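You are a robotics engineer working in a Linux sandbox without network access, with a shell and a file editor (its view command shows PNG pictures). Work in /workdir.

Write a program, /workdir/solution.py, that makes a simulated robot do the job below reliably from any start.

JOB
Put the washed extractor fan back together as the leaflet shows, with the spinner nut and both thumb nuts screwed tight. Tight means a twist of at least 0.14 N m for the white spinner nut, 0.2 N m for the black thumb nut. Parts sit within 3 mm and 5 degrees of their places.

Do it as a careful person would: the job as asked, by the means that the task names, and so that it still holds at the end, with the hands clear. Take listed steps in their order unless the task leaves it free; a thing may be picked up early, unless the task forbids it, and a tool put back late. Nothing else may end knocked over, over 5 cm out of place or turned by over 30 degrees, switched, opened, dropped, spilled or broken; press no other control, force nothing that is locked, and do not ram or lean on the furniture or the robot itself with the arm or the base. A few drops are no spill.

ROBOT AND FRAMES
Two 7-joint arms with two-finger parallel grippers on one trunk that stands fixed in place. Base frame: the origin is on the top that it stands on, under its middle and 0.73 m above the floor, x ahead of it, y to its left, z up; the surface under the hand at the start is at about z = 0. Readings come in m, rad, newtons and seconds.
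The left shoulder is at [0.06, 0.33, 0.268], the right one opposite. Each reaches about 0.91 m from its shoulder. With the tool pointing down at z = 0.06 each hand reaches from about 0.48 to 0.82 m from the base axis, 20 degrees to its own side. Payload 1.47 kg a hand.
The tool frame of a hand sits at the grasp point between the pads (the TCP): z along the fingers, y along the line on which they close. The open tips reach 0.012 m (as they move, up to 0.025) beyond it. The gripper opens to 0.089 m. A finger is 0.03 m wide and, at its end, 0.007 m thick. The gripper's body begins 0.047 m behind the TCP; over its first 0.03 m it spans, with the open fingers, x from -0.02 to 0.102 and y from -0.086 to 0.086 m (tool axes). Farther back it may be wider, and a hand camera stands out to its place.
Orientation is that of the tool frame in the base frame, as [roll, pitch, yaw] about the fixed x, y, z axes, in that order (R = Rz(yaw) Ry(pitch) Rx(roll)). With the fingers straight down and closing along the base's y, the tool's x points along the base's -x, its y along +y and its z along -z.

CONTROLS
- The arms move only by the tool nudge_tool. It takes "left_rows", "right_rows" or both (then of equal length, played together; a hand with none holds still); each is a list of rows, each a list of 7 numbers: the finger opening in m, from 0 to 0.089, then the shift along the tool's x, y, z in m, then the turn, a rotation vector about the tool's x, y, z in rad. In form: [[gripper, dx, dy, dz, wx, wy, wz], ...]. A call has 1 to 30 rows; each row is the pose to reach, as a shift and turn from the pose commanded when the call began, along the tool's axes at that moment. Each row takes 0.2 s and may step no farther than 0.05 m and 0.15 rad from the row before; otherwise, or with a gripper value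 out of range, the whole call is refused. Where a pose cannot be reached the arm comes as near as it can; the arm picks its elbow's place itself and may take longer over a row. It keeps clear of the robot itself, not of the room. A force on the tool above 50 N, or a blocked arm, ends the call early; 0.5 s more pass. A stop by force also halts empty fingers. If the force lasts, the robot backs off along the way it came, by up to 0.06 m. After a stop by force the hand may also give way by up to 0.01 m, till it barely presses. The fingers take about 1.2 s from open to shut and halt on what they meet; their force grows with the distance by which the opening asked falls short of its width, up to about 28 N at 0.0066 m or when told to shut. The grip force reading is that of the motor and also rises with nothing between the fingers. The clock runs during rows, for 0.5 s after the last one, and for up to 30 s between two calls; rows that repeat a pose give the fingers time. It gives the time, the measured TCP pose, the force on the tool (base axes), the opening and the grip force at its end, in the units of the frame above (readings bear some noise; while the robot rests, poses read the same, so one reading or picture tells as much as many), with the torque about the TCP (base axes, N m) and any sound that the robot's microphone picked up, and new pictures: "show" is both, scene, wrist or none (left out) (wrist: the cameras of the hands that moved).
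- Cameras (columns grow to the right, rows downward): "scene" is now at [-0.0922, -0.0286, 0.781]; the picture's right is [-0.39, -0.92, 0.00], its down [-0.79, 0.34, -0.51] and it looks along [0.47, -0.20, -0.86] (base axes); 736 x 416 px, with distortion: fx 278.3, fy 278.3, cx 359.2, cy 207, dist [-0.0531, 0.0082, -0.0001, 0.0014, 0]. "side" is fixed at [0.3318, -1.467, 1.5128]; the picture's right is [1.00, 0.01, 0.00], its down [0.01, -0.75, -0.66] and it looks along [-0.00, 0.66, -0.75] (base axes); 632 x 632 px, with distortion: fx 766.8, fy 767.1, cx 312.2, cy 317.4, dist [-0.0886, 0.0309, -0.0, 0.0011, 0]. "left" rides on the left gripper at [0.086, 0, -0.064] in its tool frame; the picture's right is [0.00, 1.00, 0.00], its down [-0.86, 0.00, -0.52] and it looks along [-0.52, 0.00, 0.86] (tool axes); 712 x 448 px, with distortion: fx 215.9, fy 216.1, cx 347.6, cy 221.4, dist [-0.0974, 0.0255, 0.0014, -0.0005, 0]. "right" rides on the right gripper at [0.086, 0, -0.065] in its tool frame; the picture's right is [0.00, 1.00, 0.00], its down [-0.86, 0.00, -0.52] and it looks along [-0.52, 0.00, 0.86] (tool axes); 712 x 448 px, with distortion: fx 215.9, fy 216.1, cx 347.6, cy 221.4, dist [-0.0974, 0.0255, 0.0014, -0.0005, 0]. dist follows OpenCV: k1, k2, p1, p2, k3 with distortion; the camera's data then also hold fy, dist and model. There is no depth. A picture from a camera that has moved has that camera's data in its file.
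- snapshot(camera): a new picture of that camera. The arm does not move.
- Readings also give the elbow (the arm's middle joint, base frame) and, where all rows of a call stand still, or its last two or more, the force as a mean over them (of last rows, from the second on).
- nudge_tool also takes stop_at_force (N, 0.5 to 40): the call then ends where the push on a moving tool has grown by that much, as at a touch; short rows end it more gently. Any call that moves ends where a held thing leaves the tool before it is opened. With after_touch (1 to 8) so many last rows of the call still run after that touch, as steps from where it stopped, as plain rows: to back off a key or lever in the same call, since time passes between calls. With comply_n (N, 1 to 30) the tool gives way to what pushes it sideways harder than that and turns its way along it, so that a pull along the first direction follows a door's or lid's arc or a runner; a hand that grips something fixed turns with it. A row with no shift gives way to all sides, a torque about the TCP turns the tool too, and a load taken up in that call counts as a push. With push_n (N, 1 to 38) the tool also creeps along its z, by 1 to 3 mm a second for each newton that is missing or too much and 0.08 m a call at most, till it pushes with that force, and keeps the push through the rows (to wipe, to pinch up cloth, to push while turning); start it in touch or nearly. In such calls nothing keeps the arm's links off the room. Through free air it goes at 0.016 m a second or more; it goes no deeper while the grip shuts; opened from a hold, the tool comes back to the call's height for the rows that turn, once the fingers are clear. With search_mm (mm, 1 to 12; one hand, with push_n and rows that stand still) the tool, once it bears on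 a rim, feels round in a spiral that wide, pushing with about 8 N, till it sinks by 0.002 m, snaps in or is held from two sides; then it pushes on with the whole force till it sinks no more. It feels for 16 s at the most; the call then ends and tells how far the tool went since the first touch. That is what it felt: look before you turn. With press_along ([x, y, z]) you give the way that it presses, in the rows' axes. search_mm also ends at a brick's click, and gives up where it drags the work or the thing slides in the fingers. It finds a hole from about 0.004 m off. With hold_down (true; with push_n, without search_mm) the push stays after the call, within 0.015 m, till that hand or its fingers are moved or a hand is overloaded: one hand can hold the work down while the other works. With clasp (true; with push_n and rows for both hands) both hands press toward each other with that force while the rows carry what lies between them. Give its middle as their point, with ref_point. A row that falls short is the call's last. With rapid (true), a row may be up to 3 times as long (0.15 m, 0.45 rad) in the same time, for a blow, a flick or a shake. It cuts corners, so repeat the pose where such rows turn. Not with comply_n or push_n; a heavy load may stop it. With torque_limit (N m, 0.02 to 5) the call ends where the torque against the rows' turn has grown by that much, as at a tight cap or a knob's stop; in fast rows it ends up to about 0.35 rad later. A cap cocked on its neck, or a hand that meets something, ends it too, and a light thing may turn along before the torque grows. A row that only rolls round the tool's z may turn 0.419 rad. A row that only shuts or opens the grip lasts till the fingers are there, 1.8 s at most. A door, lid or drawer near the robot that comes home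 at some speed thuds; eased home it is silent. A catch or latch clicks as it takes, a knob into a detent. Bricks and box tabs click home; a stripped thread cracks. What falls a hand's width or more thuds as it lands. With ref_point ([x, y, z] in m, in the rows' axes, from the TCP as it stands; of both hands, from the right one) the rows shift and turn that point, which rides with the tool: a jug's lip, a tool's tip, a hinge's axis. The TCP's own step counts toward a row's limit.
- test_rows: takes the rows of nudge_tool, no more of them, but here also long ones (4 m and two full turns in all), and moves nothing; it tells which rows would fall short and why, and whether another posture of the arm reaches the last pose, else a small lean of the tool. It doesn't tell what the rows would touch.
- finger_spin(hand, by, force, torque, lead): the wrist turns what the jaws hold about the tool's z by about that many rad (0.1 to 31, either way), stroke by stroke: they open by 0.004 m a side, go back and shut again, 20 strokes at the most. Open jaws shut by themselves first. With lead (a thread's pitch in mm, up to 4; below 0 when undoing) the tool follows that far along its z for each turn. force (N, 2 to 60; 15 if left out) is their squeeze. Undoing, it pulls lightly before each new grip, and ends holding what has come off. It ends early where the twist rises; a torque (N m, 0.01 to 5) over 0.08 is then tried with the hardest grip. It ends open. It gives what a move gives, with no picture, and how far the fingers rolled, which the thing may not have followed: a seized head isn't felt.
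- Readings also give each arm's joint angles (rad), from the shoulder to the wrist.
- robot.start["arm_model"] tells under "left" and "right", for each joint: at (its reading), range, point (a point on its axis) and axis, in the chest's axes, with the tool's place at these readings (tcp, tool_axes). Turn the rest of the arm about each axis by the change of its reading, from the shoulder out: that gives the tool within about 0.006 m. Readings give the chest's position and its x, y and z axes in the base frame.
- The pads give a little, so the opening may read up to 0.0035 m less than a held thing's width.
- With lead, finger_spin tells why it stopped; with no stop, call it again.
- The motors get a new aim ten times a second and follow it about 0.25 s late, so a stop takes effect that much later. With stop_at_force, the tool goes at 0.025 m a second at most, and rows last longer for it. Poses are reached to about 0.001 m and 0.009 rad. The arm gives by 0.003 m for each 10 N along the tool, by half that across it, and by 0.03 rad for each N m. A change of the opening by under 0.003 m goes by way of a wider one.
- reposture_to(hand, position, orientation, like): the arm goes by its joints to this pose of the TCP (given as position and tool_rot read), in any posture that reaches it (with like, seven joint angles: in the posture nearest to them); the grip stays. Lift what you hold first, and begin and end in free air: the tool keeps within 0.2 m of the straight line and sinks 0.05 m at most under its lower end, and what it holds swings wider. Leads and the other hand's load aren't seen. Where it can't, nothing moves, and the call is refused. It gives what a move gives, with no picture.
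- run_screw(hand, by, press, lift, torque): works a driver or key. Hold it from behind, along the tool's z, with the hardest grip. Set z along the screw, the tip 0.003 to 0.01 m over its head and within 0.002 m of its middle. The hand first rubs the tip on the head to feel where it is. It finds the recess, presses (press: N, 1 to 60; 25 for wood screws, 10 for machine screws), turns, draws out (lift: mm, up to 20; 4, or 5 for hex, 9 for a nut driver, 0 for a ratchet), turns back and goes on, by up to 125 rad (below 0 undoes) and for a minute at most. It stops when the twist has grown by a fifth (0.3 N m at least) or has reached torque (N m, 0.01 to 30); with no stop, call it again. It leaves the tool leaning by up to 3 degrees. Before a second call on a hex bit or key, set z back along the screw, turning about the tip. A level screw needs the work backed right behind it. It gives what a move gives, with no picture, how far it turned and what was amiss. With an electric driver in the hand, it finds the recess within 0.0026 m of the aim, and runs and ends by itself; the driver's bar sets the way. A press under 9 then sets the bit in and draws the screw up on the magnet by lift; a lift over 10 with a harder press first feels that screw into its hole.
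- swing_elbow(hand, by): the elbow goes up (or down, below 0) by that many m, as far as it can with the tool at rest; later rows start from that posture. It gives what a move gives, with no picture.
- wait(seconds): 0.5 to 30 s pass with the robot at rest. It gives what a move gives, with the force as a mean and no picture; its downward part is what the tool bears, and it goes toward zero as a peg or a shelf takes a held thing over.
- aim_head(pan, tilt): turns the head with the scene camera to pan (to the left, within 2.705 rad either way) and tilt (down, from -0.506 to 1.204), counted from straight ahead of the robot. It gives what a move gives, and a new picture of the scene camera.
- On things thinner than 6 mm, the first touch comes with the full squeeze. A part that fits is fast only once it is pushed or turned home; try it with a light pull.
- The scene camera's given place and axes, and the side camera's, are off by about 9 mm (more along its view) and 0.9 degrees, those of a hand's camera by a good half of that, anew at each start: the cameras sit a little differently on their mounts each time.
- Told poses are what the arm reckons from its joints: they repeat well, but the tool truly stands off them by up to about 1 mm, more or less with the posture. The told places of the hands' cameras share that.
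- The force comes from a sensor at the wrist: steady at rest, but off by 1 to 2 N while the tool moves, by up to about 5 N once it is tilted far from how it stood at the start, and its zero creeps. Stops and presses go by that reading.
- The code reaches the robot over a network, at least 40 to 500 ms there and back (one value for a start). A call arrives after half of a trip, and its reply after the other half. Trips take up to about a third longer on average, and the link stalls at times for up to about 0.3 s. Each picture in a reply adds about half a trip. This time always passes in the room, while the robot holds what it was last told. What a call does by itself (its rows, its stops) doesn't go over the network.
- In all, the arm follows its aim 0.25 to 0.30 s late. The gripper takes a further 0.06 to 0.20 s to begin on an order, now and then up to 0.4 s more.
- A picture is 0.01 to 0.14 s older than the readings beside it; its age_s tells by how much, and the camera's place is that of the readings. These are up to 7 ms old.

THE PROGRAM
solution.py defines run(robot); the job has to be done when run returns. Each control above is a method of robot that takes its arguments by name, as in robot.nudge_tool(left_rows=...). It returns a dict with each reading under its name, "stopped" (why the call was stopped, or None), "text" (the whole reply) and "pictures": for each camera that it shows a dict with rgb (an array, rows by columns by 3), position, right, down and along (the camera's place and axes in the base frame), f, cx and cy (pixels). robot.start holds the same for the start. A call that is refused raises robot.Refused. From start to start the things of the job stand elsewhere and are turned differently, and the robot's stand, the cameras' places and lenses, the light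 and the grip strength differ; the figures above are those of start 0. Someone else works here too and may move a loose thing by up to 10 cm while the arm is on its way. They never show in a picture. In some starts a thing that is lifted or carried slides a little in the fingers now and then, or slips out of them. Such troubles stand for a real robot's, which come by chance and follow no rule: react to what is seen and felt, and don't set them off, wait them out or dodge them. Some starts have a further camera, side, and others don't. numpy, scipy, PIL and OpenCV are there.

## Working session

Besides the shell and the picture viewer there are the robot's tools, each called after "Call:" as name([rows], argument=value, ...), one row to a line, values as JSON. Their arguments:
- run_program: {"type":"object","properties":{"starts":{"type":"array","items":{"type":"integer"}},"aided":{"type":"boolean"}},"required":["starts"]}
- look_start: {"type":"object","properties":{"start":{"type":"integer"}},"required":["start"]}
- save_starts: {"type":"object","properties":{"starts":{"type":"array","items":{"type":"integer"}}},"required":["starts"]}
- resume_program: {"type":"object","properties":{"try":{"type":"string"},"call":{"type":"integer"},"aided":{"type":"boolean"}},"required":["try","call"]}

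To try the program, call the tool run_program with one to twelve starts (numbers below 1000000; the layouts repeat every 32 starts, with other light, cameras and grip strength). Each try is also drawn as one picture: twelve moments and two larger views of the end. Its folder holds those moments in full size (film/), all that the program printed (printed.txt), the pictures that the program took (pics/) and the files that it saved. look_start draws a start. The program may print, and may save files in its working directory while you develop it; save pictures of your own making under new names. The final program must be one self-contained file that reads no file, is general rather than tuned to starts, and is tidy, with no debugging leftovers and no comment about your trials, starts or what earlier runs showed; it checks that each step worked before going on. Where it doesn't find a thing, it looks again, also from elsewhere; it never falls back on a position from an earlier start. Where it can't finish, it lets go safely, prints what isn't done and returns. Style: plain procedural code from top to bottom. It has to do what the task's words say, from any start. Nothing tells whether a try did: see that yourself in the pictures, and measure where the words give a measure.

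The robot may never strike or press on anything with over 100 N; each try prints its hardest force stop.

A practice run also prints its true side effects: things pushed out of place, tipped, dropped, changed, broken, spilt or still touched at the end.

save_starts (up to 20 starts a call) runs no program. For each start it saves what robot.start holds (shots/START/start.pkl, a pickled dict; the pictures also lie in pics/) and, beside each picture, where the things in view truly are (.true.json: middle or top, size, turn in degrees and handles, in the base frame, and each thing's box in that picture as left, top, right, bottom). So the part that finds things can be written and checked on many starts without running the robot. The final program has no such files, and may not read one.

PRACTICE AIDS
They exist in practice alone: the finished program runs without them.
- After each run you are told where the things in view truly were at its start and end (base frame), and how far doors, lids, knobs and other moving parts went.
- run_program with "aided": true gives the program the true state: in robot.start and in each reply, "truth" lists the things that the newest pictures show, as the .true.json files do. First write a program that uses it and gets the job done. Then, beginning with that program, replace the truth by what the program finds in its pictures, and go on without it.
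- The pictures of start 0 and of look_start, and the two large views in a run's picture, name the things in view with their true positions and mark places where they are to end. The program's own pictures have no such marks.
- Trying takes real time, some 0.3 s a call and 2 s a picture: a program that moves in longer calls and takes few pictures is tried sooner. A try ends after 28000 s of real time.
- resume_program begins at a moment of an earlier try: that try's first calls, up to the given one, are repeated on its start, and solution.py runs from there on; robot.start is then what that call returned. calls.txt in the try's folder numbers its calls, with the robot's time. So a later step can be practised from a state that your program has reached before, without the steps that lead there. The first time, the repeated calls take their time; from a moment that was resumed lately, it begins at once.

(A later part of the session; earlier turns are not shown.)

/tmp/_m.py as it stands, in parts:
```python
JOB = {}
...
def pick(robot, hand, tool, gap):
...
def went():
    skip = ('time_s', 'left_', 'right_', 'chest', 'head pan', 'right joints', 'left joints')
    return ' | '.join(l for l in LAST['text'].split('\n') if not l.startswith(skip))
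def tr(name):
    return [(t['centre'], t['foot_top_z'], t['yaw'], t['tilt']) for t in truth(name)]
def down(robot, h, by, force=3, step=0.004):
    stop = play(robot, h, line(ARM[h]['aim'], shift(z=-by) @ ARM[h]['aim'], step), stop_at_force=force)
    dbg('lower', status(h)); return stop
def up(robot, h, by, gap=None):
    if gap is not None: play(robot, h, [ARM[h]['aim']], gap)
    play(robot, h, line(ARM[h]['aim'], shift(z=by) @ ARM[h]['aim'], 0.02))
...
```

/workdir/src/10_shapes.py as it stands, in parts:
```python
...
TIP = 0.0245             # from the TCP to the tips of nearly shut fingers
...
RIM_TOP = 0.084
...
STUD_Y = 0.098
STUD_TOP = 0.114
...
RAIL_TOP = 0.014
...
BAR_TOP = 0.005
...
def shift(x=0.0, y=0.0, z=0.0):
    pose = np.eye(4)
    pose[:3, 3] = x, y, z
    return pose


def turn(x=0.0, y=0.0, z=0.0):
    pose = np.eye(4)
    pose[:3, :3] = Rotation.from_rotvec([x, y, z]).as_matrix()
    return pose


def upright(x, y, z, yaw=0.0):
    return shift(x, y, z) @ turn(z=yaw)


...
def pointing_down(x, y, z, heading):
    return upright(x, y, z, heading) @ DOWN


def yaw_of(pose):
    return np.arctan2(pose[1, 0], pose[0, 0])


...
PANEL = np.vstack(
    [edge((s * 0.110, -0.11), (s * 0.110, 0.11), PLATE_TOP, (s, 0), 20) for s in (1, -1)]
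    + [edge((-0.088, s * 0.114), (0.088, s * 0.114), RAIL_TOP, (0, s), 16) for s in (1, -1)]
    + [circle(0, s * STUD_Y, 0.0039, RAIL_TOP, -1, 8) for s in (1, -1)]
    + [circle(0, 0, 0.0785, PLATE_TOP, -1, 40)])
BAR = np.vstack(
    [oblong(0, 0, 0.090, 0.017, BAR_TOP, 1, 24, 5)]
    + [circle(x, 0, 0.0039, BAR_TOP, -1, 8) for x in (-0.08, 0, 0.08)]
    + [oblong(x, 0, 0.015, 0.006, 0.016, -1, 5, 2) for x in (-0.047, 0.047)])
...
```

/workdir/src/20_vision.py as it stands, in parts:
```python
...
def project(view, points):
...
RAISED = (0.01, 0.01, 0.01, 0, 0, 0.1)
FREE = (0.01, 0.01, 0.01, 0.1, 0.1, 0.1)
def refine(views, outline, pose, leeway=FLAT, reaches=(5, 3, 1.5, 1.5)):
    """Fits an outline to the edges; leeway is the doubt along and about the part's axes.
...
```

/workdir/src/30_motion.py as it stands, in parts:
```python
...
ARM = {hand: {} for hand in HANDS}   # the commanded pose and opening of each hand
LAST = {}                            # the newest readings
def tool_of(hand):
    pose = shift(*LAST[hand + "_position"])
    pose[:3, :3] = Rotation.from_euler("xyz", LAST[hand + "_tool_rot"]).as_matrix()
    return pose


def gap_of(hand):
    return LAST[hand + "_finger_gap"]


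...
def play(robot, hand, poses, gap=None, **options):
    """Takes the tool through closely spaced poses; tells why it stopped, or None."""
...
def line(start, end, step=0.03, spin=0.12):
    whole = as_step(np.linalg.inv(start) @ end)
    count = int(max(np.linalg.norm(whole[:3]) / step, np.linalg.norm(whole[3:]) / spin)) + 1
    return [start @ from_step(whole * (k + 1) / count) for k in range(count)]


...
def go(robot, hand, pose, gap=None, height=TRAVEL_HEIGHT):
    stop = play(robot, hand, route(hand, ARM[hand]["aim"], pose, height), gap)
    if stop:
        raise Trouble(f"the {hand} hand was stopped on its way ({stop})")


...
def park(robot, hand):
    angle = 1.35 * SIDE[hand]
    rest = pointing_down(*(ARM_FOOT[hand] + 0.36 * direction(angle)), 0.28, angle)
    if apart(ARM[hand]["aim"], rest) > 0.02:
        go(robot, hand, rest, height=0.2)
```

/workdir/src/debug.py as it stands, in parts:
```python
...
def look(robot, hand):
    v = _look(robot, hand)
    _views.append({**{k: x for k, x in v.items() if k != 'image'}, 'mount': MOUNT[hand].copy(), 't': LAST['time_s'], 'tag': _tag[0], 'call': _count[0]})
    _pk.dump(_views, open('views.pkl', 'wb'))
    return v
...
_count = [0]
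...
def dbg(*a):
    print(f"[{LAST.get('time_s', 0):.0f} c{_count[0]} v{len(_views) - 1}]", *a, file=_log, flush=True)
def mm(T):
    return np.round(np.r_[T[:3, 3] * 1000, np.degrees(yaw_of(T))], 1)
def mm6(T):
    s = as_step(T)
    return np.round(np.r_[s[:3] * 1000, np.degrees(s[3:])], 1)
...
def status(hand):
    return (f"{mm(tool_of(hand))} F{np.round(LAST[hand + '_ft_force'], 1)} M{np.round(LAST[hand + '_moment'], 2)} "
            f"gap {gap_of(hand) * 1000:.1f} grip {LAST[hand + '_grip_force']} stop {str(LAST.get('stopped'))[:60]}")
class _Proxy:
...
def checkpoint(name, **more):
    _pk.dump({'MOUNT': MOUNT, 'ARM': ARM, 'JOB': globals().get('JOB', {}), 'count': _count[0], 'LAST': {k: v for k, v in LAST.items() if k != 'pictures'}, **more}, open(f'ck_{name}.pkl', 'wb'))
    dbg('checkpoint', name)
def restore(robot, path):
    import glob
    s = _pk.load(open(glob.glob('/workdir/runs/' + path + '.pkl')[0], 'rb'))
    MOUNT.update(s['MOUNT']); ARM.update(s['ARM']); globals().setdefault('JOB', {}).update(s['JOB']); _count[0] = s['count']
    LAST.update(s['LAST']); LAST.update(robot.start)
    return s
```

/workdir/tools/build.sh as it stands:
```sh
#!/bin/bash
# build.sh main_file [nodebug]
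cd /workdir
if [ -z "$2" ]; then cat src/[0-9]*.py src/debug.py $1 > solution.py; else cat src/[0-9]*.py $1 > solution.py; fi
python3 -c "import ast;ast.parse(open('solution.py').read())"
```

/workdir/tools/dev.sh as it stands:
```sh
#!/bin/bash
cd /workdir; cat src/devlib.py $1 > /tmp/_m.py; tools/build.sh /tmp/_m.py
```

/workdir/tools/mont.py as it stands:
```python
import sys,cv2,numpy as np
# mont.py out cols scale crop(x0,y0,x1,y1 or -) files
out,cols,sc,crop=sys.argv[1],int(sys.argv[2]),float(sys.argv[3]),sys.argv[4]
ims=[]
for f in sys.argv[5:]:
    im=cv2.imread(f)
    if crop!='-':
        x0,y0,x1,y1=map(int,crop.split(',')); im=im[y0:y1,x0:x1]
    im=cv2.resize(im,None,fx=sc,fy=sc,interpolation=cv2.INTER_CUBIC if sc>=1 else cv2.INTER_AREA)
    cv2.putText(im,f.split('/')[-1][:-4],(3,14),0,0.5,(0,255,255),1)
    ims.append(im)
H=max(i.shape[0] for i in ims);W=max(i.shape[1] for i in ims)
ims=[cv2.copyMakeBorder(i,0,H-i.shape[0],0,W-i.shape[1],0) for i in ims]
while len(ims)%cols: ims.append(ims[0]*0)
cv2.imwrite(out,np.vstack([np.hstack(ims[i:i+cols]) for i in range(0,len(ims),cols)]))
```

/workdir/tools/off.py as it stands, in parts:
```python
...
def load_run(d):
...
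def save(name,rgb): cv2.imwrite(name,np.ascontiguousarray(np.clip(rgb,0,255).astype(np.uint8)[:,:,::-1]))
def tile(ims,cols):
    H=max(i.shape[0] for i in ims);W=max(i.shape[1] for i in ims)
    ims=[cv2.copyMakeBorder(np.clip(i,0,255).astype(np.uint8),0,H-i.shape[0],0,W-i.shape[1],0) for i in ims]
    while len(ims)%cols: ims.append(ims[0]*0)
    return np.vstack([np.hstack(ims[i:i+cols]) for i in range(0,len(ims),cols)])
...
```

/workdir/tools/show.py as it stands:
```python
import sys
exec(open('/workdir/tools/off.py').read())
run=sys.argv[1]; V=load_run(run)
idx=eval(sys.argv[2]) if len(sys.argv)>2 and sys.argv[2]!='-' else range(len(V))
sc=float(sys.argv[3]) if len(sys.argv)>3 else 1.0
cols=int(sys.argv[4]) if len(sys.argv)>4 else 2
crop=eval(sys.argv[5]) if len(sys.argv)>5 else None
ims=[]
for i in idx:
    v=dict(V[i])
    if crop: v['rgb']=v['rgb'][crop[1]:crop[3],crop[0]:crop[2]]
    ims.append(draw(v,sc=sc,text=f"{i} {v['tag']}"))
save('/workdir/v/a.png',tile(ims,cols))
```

```bash
cd /workdir && cat > tools/log.sh <<'E'
#!/bin/bash
d=$(ls -d /workdir/runs/$1* | head -1)
cut -c1-${2:-330} $d/log.txt | sed 's/stop stopped in row/stop/; s/(right hand)//g; s/(left hand)//g; s/the [a-z]* tool went since the first touch//; s/| stopped.*//; s/: the force on the tool chang.*/force/; s/ stop None//'; cat $d/printed.txt
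E
chmod +x tools/log.sh; ls runs | tail -2; tools/log.sh 020; python3 tools/show.py 020 - 1 2
```

```text
019_start3
020_start3
[391 c135 v-1] push [ 395.8 -197.9  120.5  -90.3] F[-0.1 -0.2  0.6] M[-0.04  0.01 -0.01] gap 3.8 grip 26.0 
[400 c139 v-1] lower [ 312.6 -589.4   35.3  -90.3] F[ 0.  -0.2 -0.1] M[0.05 0.   0.01] gap 10.1 grip 0.1
[405 c141 v-1] over [ 372.7 -198.6  134.4  -90.4] F[-0.1 -0.3 -0.3] M[ 0.06 -0.01  0.  ] gap 3.8 grip 25.1
[407 c142 v-1] lower [ 373.2 -199.3  120.6  -90.5] F[ 0.  -0.2  0.5] M[ 0.08 -0.02  0.  ] gap 3.8 grip 25.5 stop 5 force
[415 c146 v-1] lower [ 289.8 -590.    35.6  -90.5] F[ 0.   0.  -0.2] M[0.02 0.   0.01] gap 10.1 grip 0.1
Traceback (most recent call last):
  File "solution.py", line 567, in run
    go(robot, h, shift(z=0.013) @ aim @ hold, height=0.15); dbg('over', status(h))
    ~~^^^^^^^^^^^^^^^^^^^^^^^^^^^^^^^^^^^^^^^^^^^^^^^^^^^^
  File "solution.py", line 426, in go
    raise Trouble(f"the {hand} hand was stopped on its way ({stop})")
<run_path>.Trouble: the right hand was stopped on its way (stopped in row 8 (right hand): the held thing left the tool; the commanded pose is now the measured one)
Traceback (most recent call last):
  File "/workdir/tools/show.py", line 3, in <module>
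    run=sys.argv[1]; V=load_run(run)
                       ~~~~~~~~^^^^^
  File "<string>", line 7, in load_run
FileNotFoundError: [Errno 2] No such file or directory: '/workdir/runs/020_start3/views.pkl'
```

```bash
cd /workdir && ls runs/020_start3/film; grep -v "^left\|^chest\|^head\|joint\|elbow" runs/020_start3/calls_full.txt | tail -22
```

```text
00_389s.png
01_389s.png
02_389s.png
03_409s.png
04_409s.png
05_409s.png
06_409s.png
07_409s.png
08_409s.png
09_419s.png
10_419s.png
11_419s.png
right_ft_force: [0.0, 0.0, -0.2]
right_moment: [0.02, 0.0, 0.01]
right_finger_gap: 0.0101
right_grip_force: 0.1
## 147 nudge_tool {'right_rows': '1 rows, last [ 0. -0.  0.  0.  0.  0. -0.]'} 
 time_s: 416.4
right_position: [0.29, -0.59, 0.0356]
right_tool_rot: [-3.14, 0.001, -1.58]
right_ft_force: [0.1, -0.1, -0.1]
right_mean force: [0.02, -0.02, -0.2]
right_moment: [0.01, -0.01, 0.02]
right_finger_gap: 0.0038
right_grip_force: 25.9
## 148 nudge_tool {'right_rows': '15 rows, last [ 0.     -0.391  -0.0576 -0.0982 -0.0007  0.0004 -0.    ]'} 
 time_s: 418.6
right_position: [0.3062, -0.5233, 0.1496]
right_tool_rot: [-3.14, -0.002, -1.581]
right_ft_force: [-0.1, -0.4, -0.2]
right_moment: [0.08, 0.0, 0.01]
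right_finger_gap: 0.0
right_grip_force: 22.5
stopped in row 8 (right hand): the held thing left the tool; the commanded pose is now the measured one
```

View /workdir/runs/020_start3/film.png

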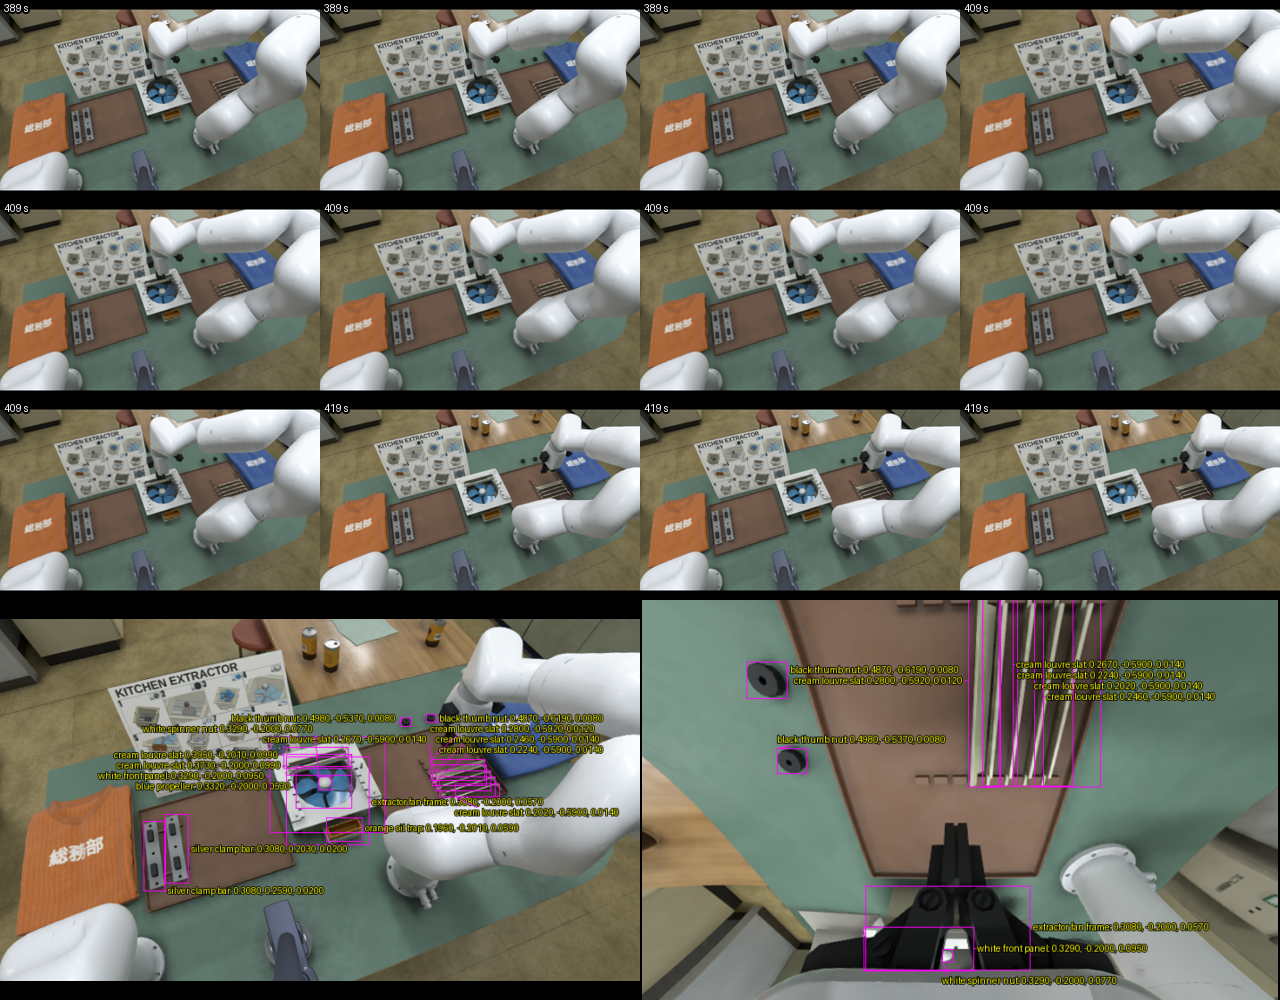

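```bash
cd /workdir
cat > src/dev2.py <<'E'
def run(robot):
    robot = _Proxy(robot)
    restore(robot, '018_start3/ck_slat_touch0'); _count[0] = 148
    h = 'right'; ARM[h]['aim'] = tool_of(h); ARM[h]['gap'] = 0.04
    park(robot, h)
    h = 'left'; rim = JOB['rim_left']
    hold = pointing_down(-0.047, 0, BAR_TOP + 0.001 + TIP, 0)
    for y, s in ((0.203, -1), (0.259, 1)):
        pick(robot, h, upright(0.3073, y, 0.012) @ hold, 0.024)
        seat = rim @ shift(0, s * STUD_Y, RIM_TOP + RAIL_TOP)
        go(robot, h, shift(z=0.026) @ seat @ hold)
        v = look(robot, h); tool = tool_of(h); dbg('over', status(h), tr('bar'))
        p, sh = refine([v], BAR, tool @ np.linalg.inv(hold), FREE); held = np.linalg.inv(p) @ tool; dbg('in hand', mm6(hold @ np.linalg.inv(tool) @ p), sh)
        p, sh = refine([v], PANEL, rim @ shift(z=RIM_TOP), RAISED); dbg('panel', mm(p), sh, tr('panel'))
        checkpoint(f'bar_over{s}')
        down(robot, h, 0.03, force=2); look(robot, h); dbg(tr('bar'))
        checkpoint(f'bar_touch{s}')
        if tool_of(h)[2, 3] > (seat @ hold)[2, 3] + 0.002:
            play(robot, h, [ARM[h]['aim']] * 5, push_n=2); ARM[h]['aim'] = tool_of(h); dbg('push', status(h), went()[:100]); look(robot, h); dbg(tr('bar'))
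        if tool_of(h)[2, 3] > (seat @ hold)[2, 3] + 0.002:
            play(robot, h, [ARM[h]['aim']] * 3, push_n=3, search_mm=2); ARM[h]['aim'] = tool_of(h); dbg('search', status(h), went()[:80]); look(robot, h); dbg(tr('bar'))
        up(robot, h, 0.04, 0.02); look(robot, h); dbg(tr('bar'))
    park(robot, h)
    checkpoint('bars_done')
E
tools/dev.sh src/dev2.py
```

```text
(no output)
```

Call:
resume_program(try="020_start3", call=148, aided=true)

```text
start 3: the program ran to its end; ended at 480 s after 33 calls; force stops 0; side effects: none; picture: runs/021_start3/film.png
truly, at the start (base frame, m): extractor fan frame middle [0.307, -0.2, 0.057], turned -90.0 degrees; black shaft collar middle [0.403, -0.37, 0.01], turned -90.0 degrees; blue propeller middle [0.266, -0.415, 0.017], turned -90.0 degrees; orange oil trap middle [0.404, -0.585, 0.019], turned -111.0 degrees; white front panel middle [0.308, 0.054, 0.015], turned -90.0 degrees; cream louvre slat middle [0.202, -0.59, 0.014], turned -90.0 degrees; cream louvre slat middle [0.224, -0.59, 0.014], turned -90.0 degrees; cream louvre slat middle [0.246, -0.59, 0.014], turned -90.0 degrees; cream louvre slat middle [0.268, -0.59, 0.014], turned -90.0 degrees; cream louvre slat middle [0.29, -0.59, 0.014], turned -90.0 degrees; cream louvre slat middle [0.312, -0.59, 0.014], turned -90.0 degrees; cream louvre slat middle [0.334, -0.59, 0.014], turned -90.0 degrees; silver clamp bar middle [0.308, 0.259, 0.02], turned -90.0 degrees; silver clamp bar middle [0.308, 0.203, 0.02], turned -90.0 degrees; white spinner nut middle [0.403, -0.425, 0.014], turned -90.0 degrees; black thumb nut middle [0.498, -0.537, 0.008], turned 79.0 degrees
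truly, at the end (base frame, m): extractor fan frame middle [0.308, -0.2, 0.057], turned -90.0 degrees; blue propeller middle [0.332, -0.2, 0.053], turned -90.0 degrees; orange oil trap middle [0.196, -0.201, 0.059], turned 91.0 degrees; white front panel middle [0.329, -0.2, 0.095], turned -90.0 degrees; cream louvre slat middle [0.202, -0.59, 0.014], turned -90.0 degrees; cream louvre slat middle [0.224, -0.59, 0.014], turned -90.0 degrees; cream louvre slat middle [0.246, -0.59, 0.014], turned -90.0 degrees; cream louvre slat middle [0.268, -0.59, 0.014], turned -90.0 degrees; cream louvre slat middle [0.351, -0.199, 0.099], turned -90.0 degrees; cream louvre slat middle [0.372, -0.199, 0.099], turned -90.0 degrees; cream louvre slat middle [0.395, -0.2, 0.099], turned -90.0 degrees; silver clamp bar middle [0.328, -0.101, 0.106], turned -90.0 degrees; silver clamp bar middle [0.329, -0.298, 0.106], turned -90.0 degrees; white spinner nut middle [0.329, -0.2, 0.077], turned 2.0 degrees; black thumb nut middle [0.498, -0.537, 0.008], turned 79.0 degrees; black thumb nut middle [0.487, -0.619, 0.008], turned -153.0 degrees
```

```bash
cd /workdir && tools/log.sh 021 260; python3 tools/show.py 021 '[2,3]' 1.3 2 '(60,0,600,380)'
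```

```text
[432 c152 v0] down stopped in row 4 force
[434 c153 v0] shut [259.5 203.2  42.4  -0.1] F[ 0.5 -0.1 -0.3] M[ 0.   -0.03 -0.03] gap 14.0 grip 27.9
[436 c155 v1] up [259.3 203.2  82.4   0. ] F[ 0.8  0.3 -0.7] M[-0.05  0.14  0.  ] gap 14.0 grip 27.9
[440 c157 v2] over [ 282.3 -298.2  155.    -0. ] F[ 0.6  0.4 -1. ] M[-0.06  0.11  0.  ] gap 14.0 grip 27.8 [([0.308, 0.259, 0.02], [0.012, 0.028], -90.0, 0), ([0.33, -0.298, 0.132], [0.123, 0.14], -90.0, 0)]
[440 c157 v2] in hand [-0.2 -0.4 -0.5 -2.4 -0.3 -0.1] 0.6825396825396826
[440 c157 v2] panel [ 328.6 -200.5   84.4   -0.3] 0.4842105263157895 [([0.329, -0.2, 0.095], [0.084, 0.107], -90.0, 0)]
[440 c157 v2] checkpoint bar_over-1
[443 c158 v2] lower [ 282.  -298.2  128.2    0. ] F[-0.1  0.3  0.1] M[-0.01  0.09 -0.01] gap 14.0 grip 28.1 stop 8 force
[443 c159 v3] [([0.308, 0.259, 0.02], [0.012, 0.028], -90.0, 0), ([0.329, -0.298, 0.106], [0.098, 0.114], -90.0, 0)]
[443 c159 v3] checkpoint bar_touch-1
[446 c162 v4] [([0.308, 0.259, 0.02], [0.012, 0.028], -90.0, 0), ([0.329, -0.298, 0.105], [0.097, 0.113], -90.0, 0)]
[453 c165 v5] down None [259.6 259.2  42.2   0.1] F[0.3 0.3 0.4] M[-0.06  0.02  0.01] gap 24.5 grip 0.1
[454 c166 v5] shut [259.6 259.2  42.3   0.1] F[ 0.1  0.6 -0.1] M[-0.03 -0.12  0.03] gap 14.0 grip 28.1
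[456 c168 v6] up [258.7 259.4  82.4   0.1] F[ 0.4  0.  -1.3] M[0.   0.08 0.  ] gap 14.0 grip 27.5
[460 c170 v7] over [ 280.6 -102.8  154.4    0. ] F[ 0.4 -0.4 -1.3] M[0.05 0.08 0.01] gap 14.0 grip 28.3 [([0.329, -0.102, 0.132], [0.124, 0.14], -90.0, 0), ([0.329, -0.298, 0.105], [0.097, 0.113], -90.0, 0)]
[460 c170 v7] in hand [ 1.5  0.5 -1.   4.6  0.9 -0. ] 0.640625
[460 c170 v7] panel [ 329.2 -199.8   85.3   -0.3] 0.3870967741935484 [([0.329, -0.2, 0.095], [0.084, 0.107], -90.0, 0)]
[460 c170 v7] checkpoint bar_over1
[462 c171 v7] lower [ 281.2 -102.7  143.7    0.1] F[-0.2  0.5 -1. ] M[-0.09  0.02  0.  ] gap 14.0 grip 27.6 stop 5 force
[462 c172 v8] [([0.33, -0.103, 0.121], [0.113, 0.129], -90.0, 0), ([0.329, -0.298, 0.106], [0.098, 0.114], -90.0, 0)]
[462 c172 v8] checkpoint bar_touch1
[464 c173 v8] push [ 281.3 -102.6  138.3    0.1] F[ 0.4 -0.1 -1.6] M[0.   0.08 0.  ] gap 14.0 grip 27.9 
[464 c174 v9] [([0.33, -0.102, 0.116], [0.108, 0.124], -90.0, 0), ([0.329, -0.298, 0.106], [0.098, 0.114], -90.0, 0)]
[470 c175 v9] search [ 278.8 -100.7  127.8   -0.3] F[ 1.  -0.3 -0.1] M[ 0.    0.07 -0.05] gap 14.0 grip 28.0 stop 3 : it sank and bears again, or is : [-0.0023, 0.002, 0.0] 
[470 c176 v10] [([0.328, -0.101, 0.106], [0.098, 0.114], -90.0, 0), ([0.329, -0.298, 0.106], [0.098, 0.114], -90.0, 0)]
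[473 c179 v11] [([0.328, -0.101, 0.106], [0.098, 0.114], -90.0, 0), ([0.329, -0.298, 0.106], [0.098, 0.114], -90.0, 0)]
[480 c181 v11] checkpoint bars_done
```

View /workdir/v/a.png

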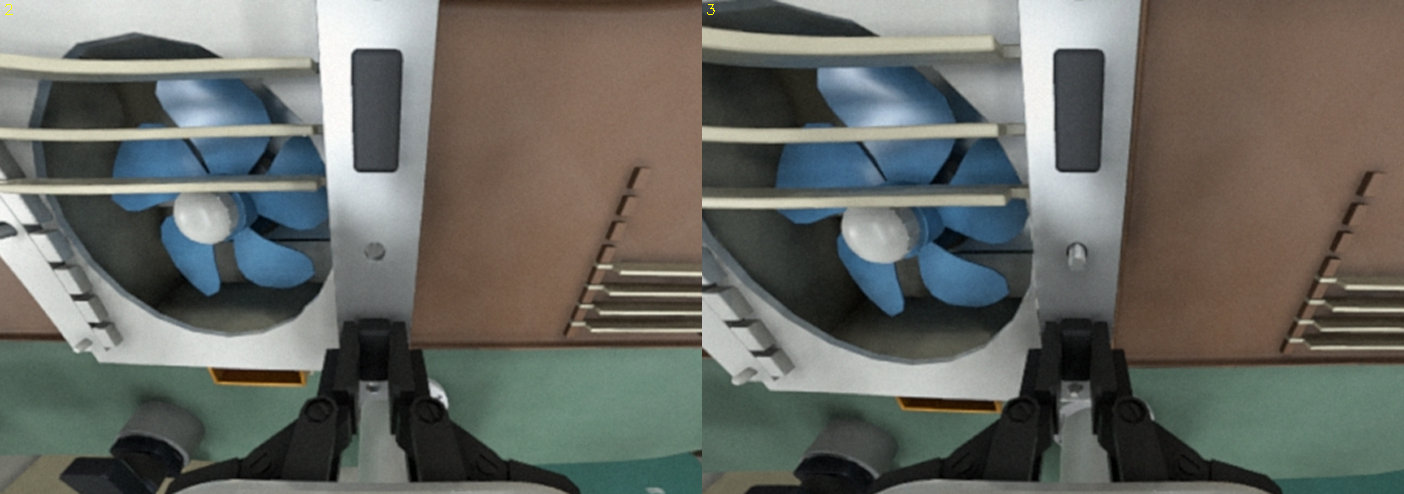

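```bash
cd /workdir && cat > src/dev2.py <<'E'
def run(robot):
    robot = _Proxy(robot)
    restore(robot, '021_start3/ck_bars_done')
    h = 'right'; rim = JOB['rim']
    def N(): return [t for t in tr('thumb') if t[0][2] > 0.05]
    hold = pointing_down(0, 0, 0.007 + TIP, 0)
    pick(robot, h, upright(0.4985, -0.5365, 0.0) @ hold, 0.04)
    go(robot, h, rim @ shift(0, -STUD_Y, STUD_TOP + 0.008) @ hold)
    v = look(robot, h); dbg('over', status(h), N())
    checkpoint('nut_over')
    down(robot, h, 0.02, force=2); look(robot, h); dbg(N())
    play(robot, h, [ARM[h]['aim']] * 3, push_n=4, search_mm=2); ARM[h]['aim'] = tool_of(h); dbg('search', status(h), went()[:80]); look(robot, h); dbg(N())
    checkpoint('nut_on')
    play(robot, h, [ARM[h]['aim'] @ turn(z=0.35 * (i + 1)) for i in range(6)], push_n=3)
    ARM[h]['aim'] = tool_of(h); dbg('cw', status(h), went()); look(robot, h); dbg(N())
    play(robot, h, line(ARM[h]['aim'], shift(z=0.003) @ ARM[h]['aim'], 0.001), stop_at_force=2); dbg('pull', status(h)); look(robot, h); dbg(N())
    checkpoint('nut_pulled')
    for k in range(6):
        LAST.update(robot.finger_spin(hand=h, by=31.0, force=15, torque=0.28, lead=1.25))
        ARM[h]['aim'] = tool_of(h)
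        dbg('spin', status(h), went()); look(robot, h); dbg(N(), tr('frame'))
        checkpoint(f'nut_spin{k}')
        if 'twist' in went(): break
E
tools/dev.sh src/dev2.py
```

```text
(no output)
```

Call:
resume_program(try="021_start3", call=181, aided=true)

```text
start 3: the program ran to its end; ended at 664 s after 22 calls; force stops 0; side effects: none; picture: runs/022_start3/film.png
truly, at the start (base frame, m): extractor fan frame middle [0.307, -0.2, 0.057], turned -90.0 degrees; black shaft collar middle [0.403, -0.37, 0.01], turned -90.0 degrees; blue propeller middle [0.266, -0.415, 0.017], turned -90.0 degrees; orange oil trap middle [0.404, -0.585, 0.019], turned -111.0 degrees; white front panel middle [0.308, 0.054, 0.015], turned -90.0 degrees; cream louvre slat middle [0.202, -0.59, 0.014], turned -90.0 degrees; cream louvre slat middle [0.224, -0.59, 0.014], turned -90.0 degrees; cream louvre slat middle [0.246, -0.59, 0.014], turned -90.0 degrees; cream louvre slat middle [0.268, -0.59, 0.014], turned -90.0 degrees; cream louvre slat middle [0.29, -0.59, 0.014], turned -90.0 degrees; cream louvre slat middle [0.312, -0.59, 0.014], turned -90.0 degrees; cream louvre slat middle [0.334, -0.59, 0.014], turned -90.0 degrees; silver clamp bar middle [0.308, 0.259, 0.02], turned -90.0 degrees; silver clamp bar middle [0.308, 0.203, 0.02], turned -90.0 degrees; white spinner nut middle [0.403, -0.425, 0.014], turned -90.0 degrees; black thumb nut middle [0.498, -0.537, 0.008], turned 79.0 degrees
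truly, at the end (base frame, m): extractor fan frame middle [0.307, -0.2, 0.057], turned -90.0 degrees; blue propeller middle [0.332, -0.2, 0.053], turned -90.0 degrees; orange oil trap middle [0.196, -0.201, 0.059], turned 91.0 degrees; white front panel middle [0.328, -0.2, 0.095], turned -90.0 degrees; cream louvre slat middle [0.202, -0.59, 0.014], turned -90.0 degrees; cream louvre slat middle [0.224, -0.59, 0.014], turned -90.0 degrees; cream louvre slat middle [0.246, -0.59, 0.014], turned -90.0 degrees; cream louvre slat middle [0.268, -0.59, 0.014], turned -90.0 degrees; cream louvre slat middle [0.351, -0.199, 0.099], turned -90.0 degrees; cream louvre slat middle [0.372, -0.2, 0.099], turned -90.0 degrees; cream louvre slat middle [0.394, -0.201, 0.099], turned -90.0 degrees; silver clamp bar middle [0.328, -0.101, 0.106], turned -90.0 degrees; silver clamp bar middle [0.329, -0.298, 0.105], turned -90.0 degrees; white spinner nut middle [0.329, -0.2, 0.077], turned 2.0 degrees; black thumb nut middle [0.329, -0.298, 0.11], turned 50.0 degrees; black thumb nut middle [0.487, -0.619, 0.008], turned -153.0 degrees
```

```bash
cd /workdir && tools/log.sh 022 300; python3 tools/show.py 022 - 1.5 4 '(240,160,460,340)'
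```

```text
[486 c184 v0] down None [ 498.5 -536.3   32.6   -0.1] F[ 0.2  0.  -0.3] M[0.02 0.03 0.  ] gap 39.9 grip 0.0
[488 c185 v0] shut [ 498.3 -536.4   32.3   -0.1] F[ 0.   0.  -0.3] M[ 0.01 -0.01  0.  ] gap 26.2 grip 27.6
[489 c187 v1] up [ 498.7 -536.5   72.2   -0.1] F[ 0.2 -0.2 -0.1] M[ 0.05  0.04 -0.01] gap 26.2 grip 27.8
[492 c189 v2] over [ 328.1 -297.2  154.4   -0.1] F[ 0.   0.1 -0.4] M[0.02 0.01 0.  ] gap 26.2 grip 28.6 [([0.328, -0.297, 0.129], [0.122, 0.137], 79.0, 1)]
[492 c189 v2] checkpoint nut_over
[494 c190 v2] lower [ 328.8 -297.6  146.4   -0.1] F[ 0.7 -0.8 -0.2] M[0.01 0.01 0.  ] gap 26.2 grip 27.8 stop 4 force
[494 c191 v3] [([0.328, -0.297, 0.121], [0.114, 0.129], 79.0, 0)]
[500 c192 v3] search [ 329.3 -297.9  141.     0.1] F[ 0.7 -0.7  0.4] M[0.02 0.02 0.03] gap 25.9 grip 27.9 stop 3 : it sank and bears again, or i : [-0.0002, -0.0002, -0.0047] 
[500 c193 v4] [([0.329, -0.298, 0.116], [0.108, 0.123], 77.0, 0)]
[500 c193 v4] checkpoint nut_on
[502 c194 v4] cw [ 329.5 -297.9  140.6 -120.6] F[-0.6 -1.   2.8] M[0.04 0.06 0.01] gap 25.9 grip 27.7 
[502 c195 v5] [([0.329, -0.298, 0.116], [0.108, 0.123], -45.0, 0)]
[504 c196 v5] pull [ 329.5 -297.9  140.6 -120.3] F[0.1 0.  0. ] M[-0.01  0.   -0.01] gap 25.9 grip 27.7 stop 4 force
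[504 c197 v6] [([0.329, -0.298, 0.116], [0.108, 0.123], -45.0, 0)]
[504 c197 v6] checkpoint nut_pulled
[567 c198 v6] spin [ 329.3 -298.1  136.9  169.7] F[ 0.2 -0.2  0. ] M[0.05 0.04 0.  ] gap 39.2 grip 0.1 fingers rolled: 16.93 | strokes: 6
[567 c199 v7] [([0.329, -0.298, 0.113], [0.105, 0.12], 57.0, 0)] [([0.307, -0.2, 0.057], [0.0, 0.114], -90.0, 0)]
[567 c199 v7] checkpoint nut_spin0
[630 c200 v7] spin [ 329.5 -298.5  134.   169.2] F[ 0.3 -0.4 -0.4] M[0.06 0.06 0.  ] gap 38.5 grip 0.1 fingers rolled: 15.708 | strokes: 6
[630 c201 v8] [([0.329, -0.298, 0.11], [0.103, 0.118], -123.0, 0)] [([0.307, -0.2, 0.057], [0.0, 0.114], -90.0, 0)]
[630 c201 v8] checkpoint nut_spin1
[664 c202 v8] spin [ 329.  -298.5  133.5  -17.3] F[ 0.3 -0.2 -0.3] M[ 0.04  0.05 -0.02] gap 38.5 grip 0.1 stop the twist at the wrist rose to the torque asked for fingers rolled: 3.176 | strokes: 4 
[664 c203 v9] [([0.329, -0.298, 0.11], [0.102, 0.117], 50.0, 0)] [([0.307, -0.2, 0.057], [0.0, 0.114], -90.0, 0)]
[664 c203 v9] checkpoint nut_spin2
```

View /workdir/v/a.png

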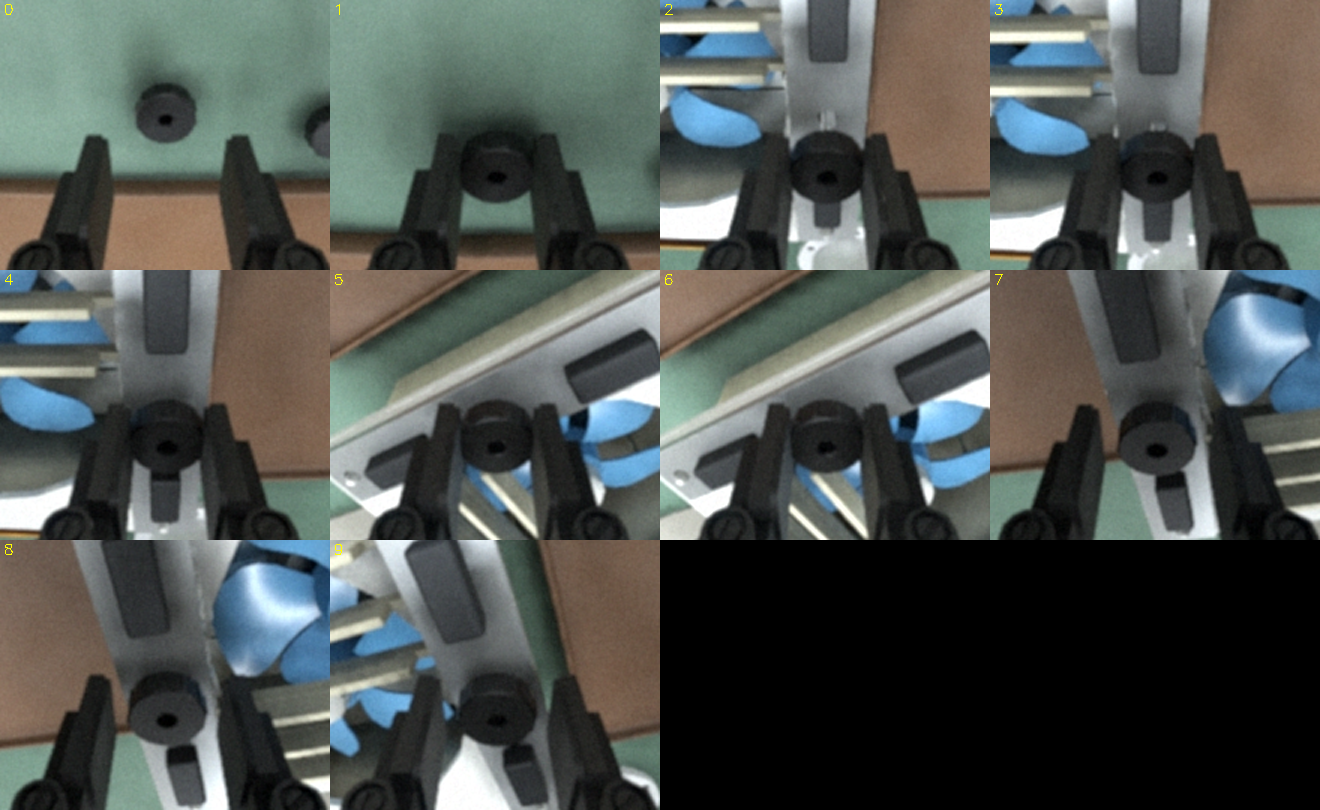

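```bash
cd /workdir && cat > src/dev2.py <<'E'
def run(robot):
    robot = _Proxy(robot)
    restore(robot, '022_start3/ck_nut_spin2')
    h = 'right'; rim = JOB['rim']
    def N(): return [t[1:3] for t in tr('thumb') if t[0][2] > 0.05]
    def curve(sign, n, step):
        out = []
        for k in range(n):
            play(robot, h, [ARM[h]['aim'] @ turn(z=sign * step)] * 2, torque_limit=2.0)
            out.append((round(np.degrees(yaw_of(tool_of(h))), 1), LAST[h + '_moment'][2], round(gap_of(h) * 1000, 1)) + ((went()[:60],) if went() else ()))
        dbg(sign, [tuple(float(x) if not isinstance(x, str) else x for x in o) for o in out]); look(robot, h); dbg(N(), tr('frame'))
    play(robot, h, [ARM[h]['aim']], 0.0); dbg(status(h))
    curve(-1, 10, 0.018)
    curve(1, 26, 0.018)
    curve(1, 12, 0.05)
E
tools/dev.sh src/dev2.py
```

```text
(no output)
```

Call:
resume_program(try="022_start3", call=203, aided=true)

```text
start 3: the program ran to its end; ended at 721 s after 52 calls; force stops 0; side effects: xf nut0 is still touched; picture: runs/023_start3/film.png
truly, at the start (base frame, m): extractor fan frame middle [0.307, -0.2, 0.057], turned -90.0 degrees; black shaft collar middle [0.403, -0.37, 0.01], turned -90.0 degrees; blue propeller middle [0.266, -0.415, 0.017], turned -90.0 degrees; orange oil trap middle [0.404, -0.585, 0.019], turned -111.0 degrees; white front panel middle [0.308, 0.054, 0.015], turned -90.0 degrees; cream louvre slat middle [0.202, -0.59, 0.014], turned -90.0 degrees; cream louvre slat middle [0.224, -0.59, 0.014], turned -90.0 degrees; cream louvre slat middle [0.246, -0.59, 0.014], turned -90.0 degrees; cream louvre slat middle [0.268, -0.59, 0.014], turned -90.0 degrees; cream louvre slat middle [0.29, -0.59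, 0.014], turned -90.0 degrees; cream louvre slat middle [0.312, -0.59, 0.014], turned -90.0 degrees; cream louvre slat middle [0.334, -0.59, 0.014], turned -90.0 degrees; silver clamp bar middle [0.308, 0.259, 0.02], turned -90.0 degrees; silver clamp bar middle [0.308, 0.203, 0.02], turned -90.0 degrees; white spinner nut middle [0.403, -0.425, 0.014], turned -90.0 degrees; black thumb nut middle [0.498, -0.537, 0.008], turned 79.0 degrees
truly, at the end (base frame, m): extractor fan frame middle [0.307, -0.2, 0.057], turned -90.0 degrees; blue propeller middle [0.332, -0.2, 0.053], turned -90.0 degrees; orange oil trap middle [0.196, -0.201, 0.059], turned 91.0 degrees; white front panel middle [0.328, -0.2, 0.095], turned -90.0 degrees; cream louvre slat middle [0.202, -0.59, 0.014], turned -90.0 degrees; cream louvre slat middle [0.224, -0.59, 0.014], turned -90.0 degrees; cream louvre slat middle [0.246, -0.59, 0.014], turned -90.0 degrees; cream louvre slat middle [0.268, -0.59, 0.014], turned -90.0 degrees; cream louvre slat middle [0.351, -0.199, 0.099], turned -90.0 degrees; cream louvre slat middle [0.372, -0.2, 0.099], turned -90.0 degrees; cream louvre slat middle [0.394, -0.201, 0.099], turned -90.0 degrees; silver clamp bar middle [0.328, -0.101, 0.106], turned -90.0 degrees; silver clamp bar middle [0.329, -0.298, 0.105], turned -90.0 degrees; white spinner nut middle [0.329, -0.2, 0.077], turned 2.0 degrees; black thumb nut middle [0.329, -0.298, 0.11], turned 38.0 degrees; brown slat tray middle [0.308, -0.51, 0.007], turned -90.0 degrees
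```

```bash
cd /workdir && tools/log.sh 023 1500
```

```text
[666 c204 v-1] [ 329.1 -298.3  133.3  -17.3] F[-0.4  0.2  0.4] M[ 0.09  0.04 -0.02] gap 24.8 grip 28.2
[677 c214 v-1] -1 [(-16.6, -0.14, 24.8), (-15.6, -0.17, 24.8), (-14.6, -0.29, 24.8), (-13.6, -0.1, 25.2), (-12.5, -0.23, 25.2), (-11.4, -0.2, 25.2), (-10.5, -0.06, 25.2), (-9.1, -0.02, 25.2), (-8.2, -0.13, 25.2), (-7.3, -0.12, 25.2)]
[677 c215 v0] [([0.102, 0.117], 59.0)] [([0.307, -0.2, 0.057], [0.0, 0.114], -90.0, 0)]
[706 c241 v0] 1 [(-7.6, 0.08, 25.2), (-8.6, 0.17, 24.8), (-9.6, 0.24, 24.8), (-10.6, 0.18, 24.8), (-11.9, 0.18, 24.8), (-12.7, 0.07, 24.8), (-13.6, 0.3, 24.8), (-15.0, 0.32, 25.2), (-15.7, 0.2, 25.2), (-17.0, 0.12, 25.2), (-17.7, 0.29, 25.2), (-18.9, 0.16, 25.2), (-19.8, 0.36, 25.2), (-21.0, 0.26, 25.2), (-21.7, 0.32, 25.2), (-22.8, 0.22, 25.2), (-23.8, 0.39, 25.2), (-25.0, 0.33, 25.2), (-26.1, 0.32, 25.2), (-26.8, 0.4, 25.2), (-27.8, 0.32, 25.2), (-28.9, 0.4, 25.2), (-29.8, 0.31, 25.5), (-30.9, 0.27, 25.5), (-31.8, 0.38, 25.5), (-32.8, 0.39, 25.5)]
[706 c242 v1] [([0.102, 0.117], 39.0)] [([0.307, -0.2, 0.057], [0.0, 0.114], -90.0, 0)]
[721 c254 v1] 1 [(-35.8, 0.42, 25.9), (-38.8, 0.25, 26.2), (-42.0, 0.29, 26.2), (-44.8, 0.2, 26.9), (-47.6, 0.29, 26.9), (-50.4, 0.26, 26.9), (-53.6, 0.04, 26.9), (-56.4, 0.16, 26.9), (-59.4, 0.07, 26.9), (-62.1, 0.02, 26.2), (-65.0, -0.01, 26.2), (-67.9, -0.12, 25.9)]
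[721 c255 v2] [([0.102, 0.117], 38.0)] [([0.307, -0.2, 0.057], [0.0, 0.114], -90.0, 0)]
```

```bash
cd /workdir
python3 - <<'E'
exec(open('tools/off.py').read())
V=load_run('007_start0'); W=load_run('007_start19'); A=load_run('009_start3'); B=load_run('010_start3')
def crop(v,P,h=42,sc=4):
    u=project(v,np.array([P]))[0].astype(int)
    im=cv2.copyMakeBorder(v['rgb'],h,h,h,h,0)[u[1]:u[1]+2*h,u[0]:u[0]+2*h]
    return cv2.resize(im,None,fx=sc,fy=sc,interpolation=cv2.INTER_CUBIC)
ims=[]
V=load_run('007_start0')
ims+=[crop(V[i],(.526,-.532,.01)) for i in (14,16,12,2)]
A=load_run('008_start3'); ims+=[crop(A[i],(.403,-.425,.014)) for i in (5,6)]
B=load_run('010_start3'); ims+=[crop(B[i],(.403,-.425,.014)) for i in (5,6)]
save('v/a.png',tile(ims,4))
E
python3 tools/mont.py v/b.png 8 0.3 150,60,560,340 $(for s in $(seq 0 31); do echo shots/$s/pics/000_scene.png; done) 2>&1 | tail -1; ls shots/1/pics
```

```text
000_left.json
000_left.png
000_left.true.json
000_right.json
000_right.png
000_right.true.json
000_scene.json
000_scene.png
000_scene.true.json
000_side.json
000_side.png
000_side.true.json
```

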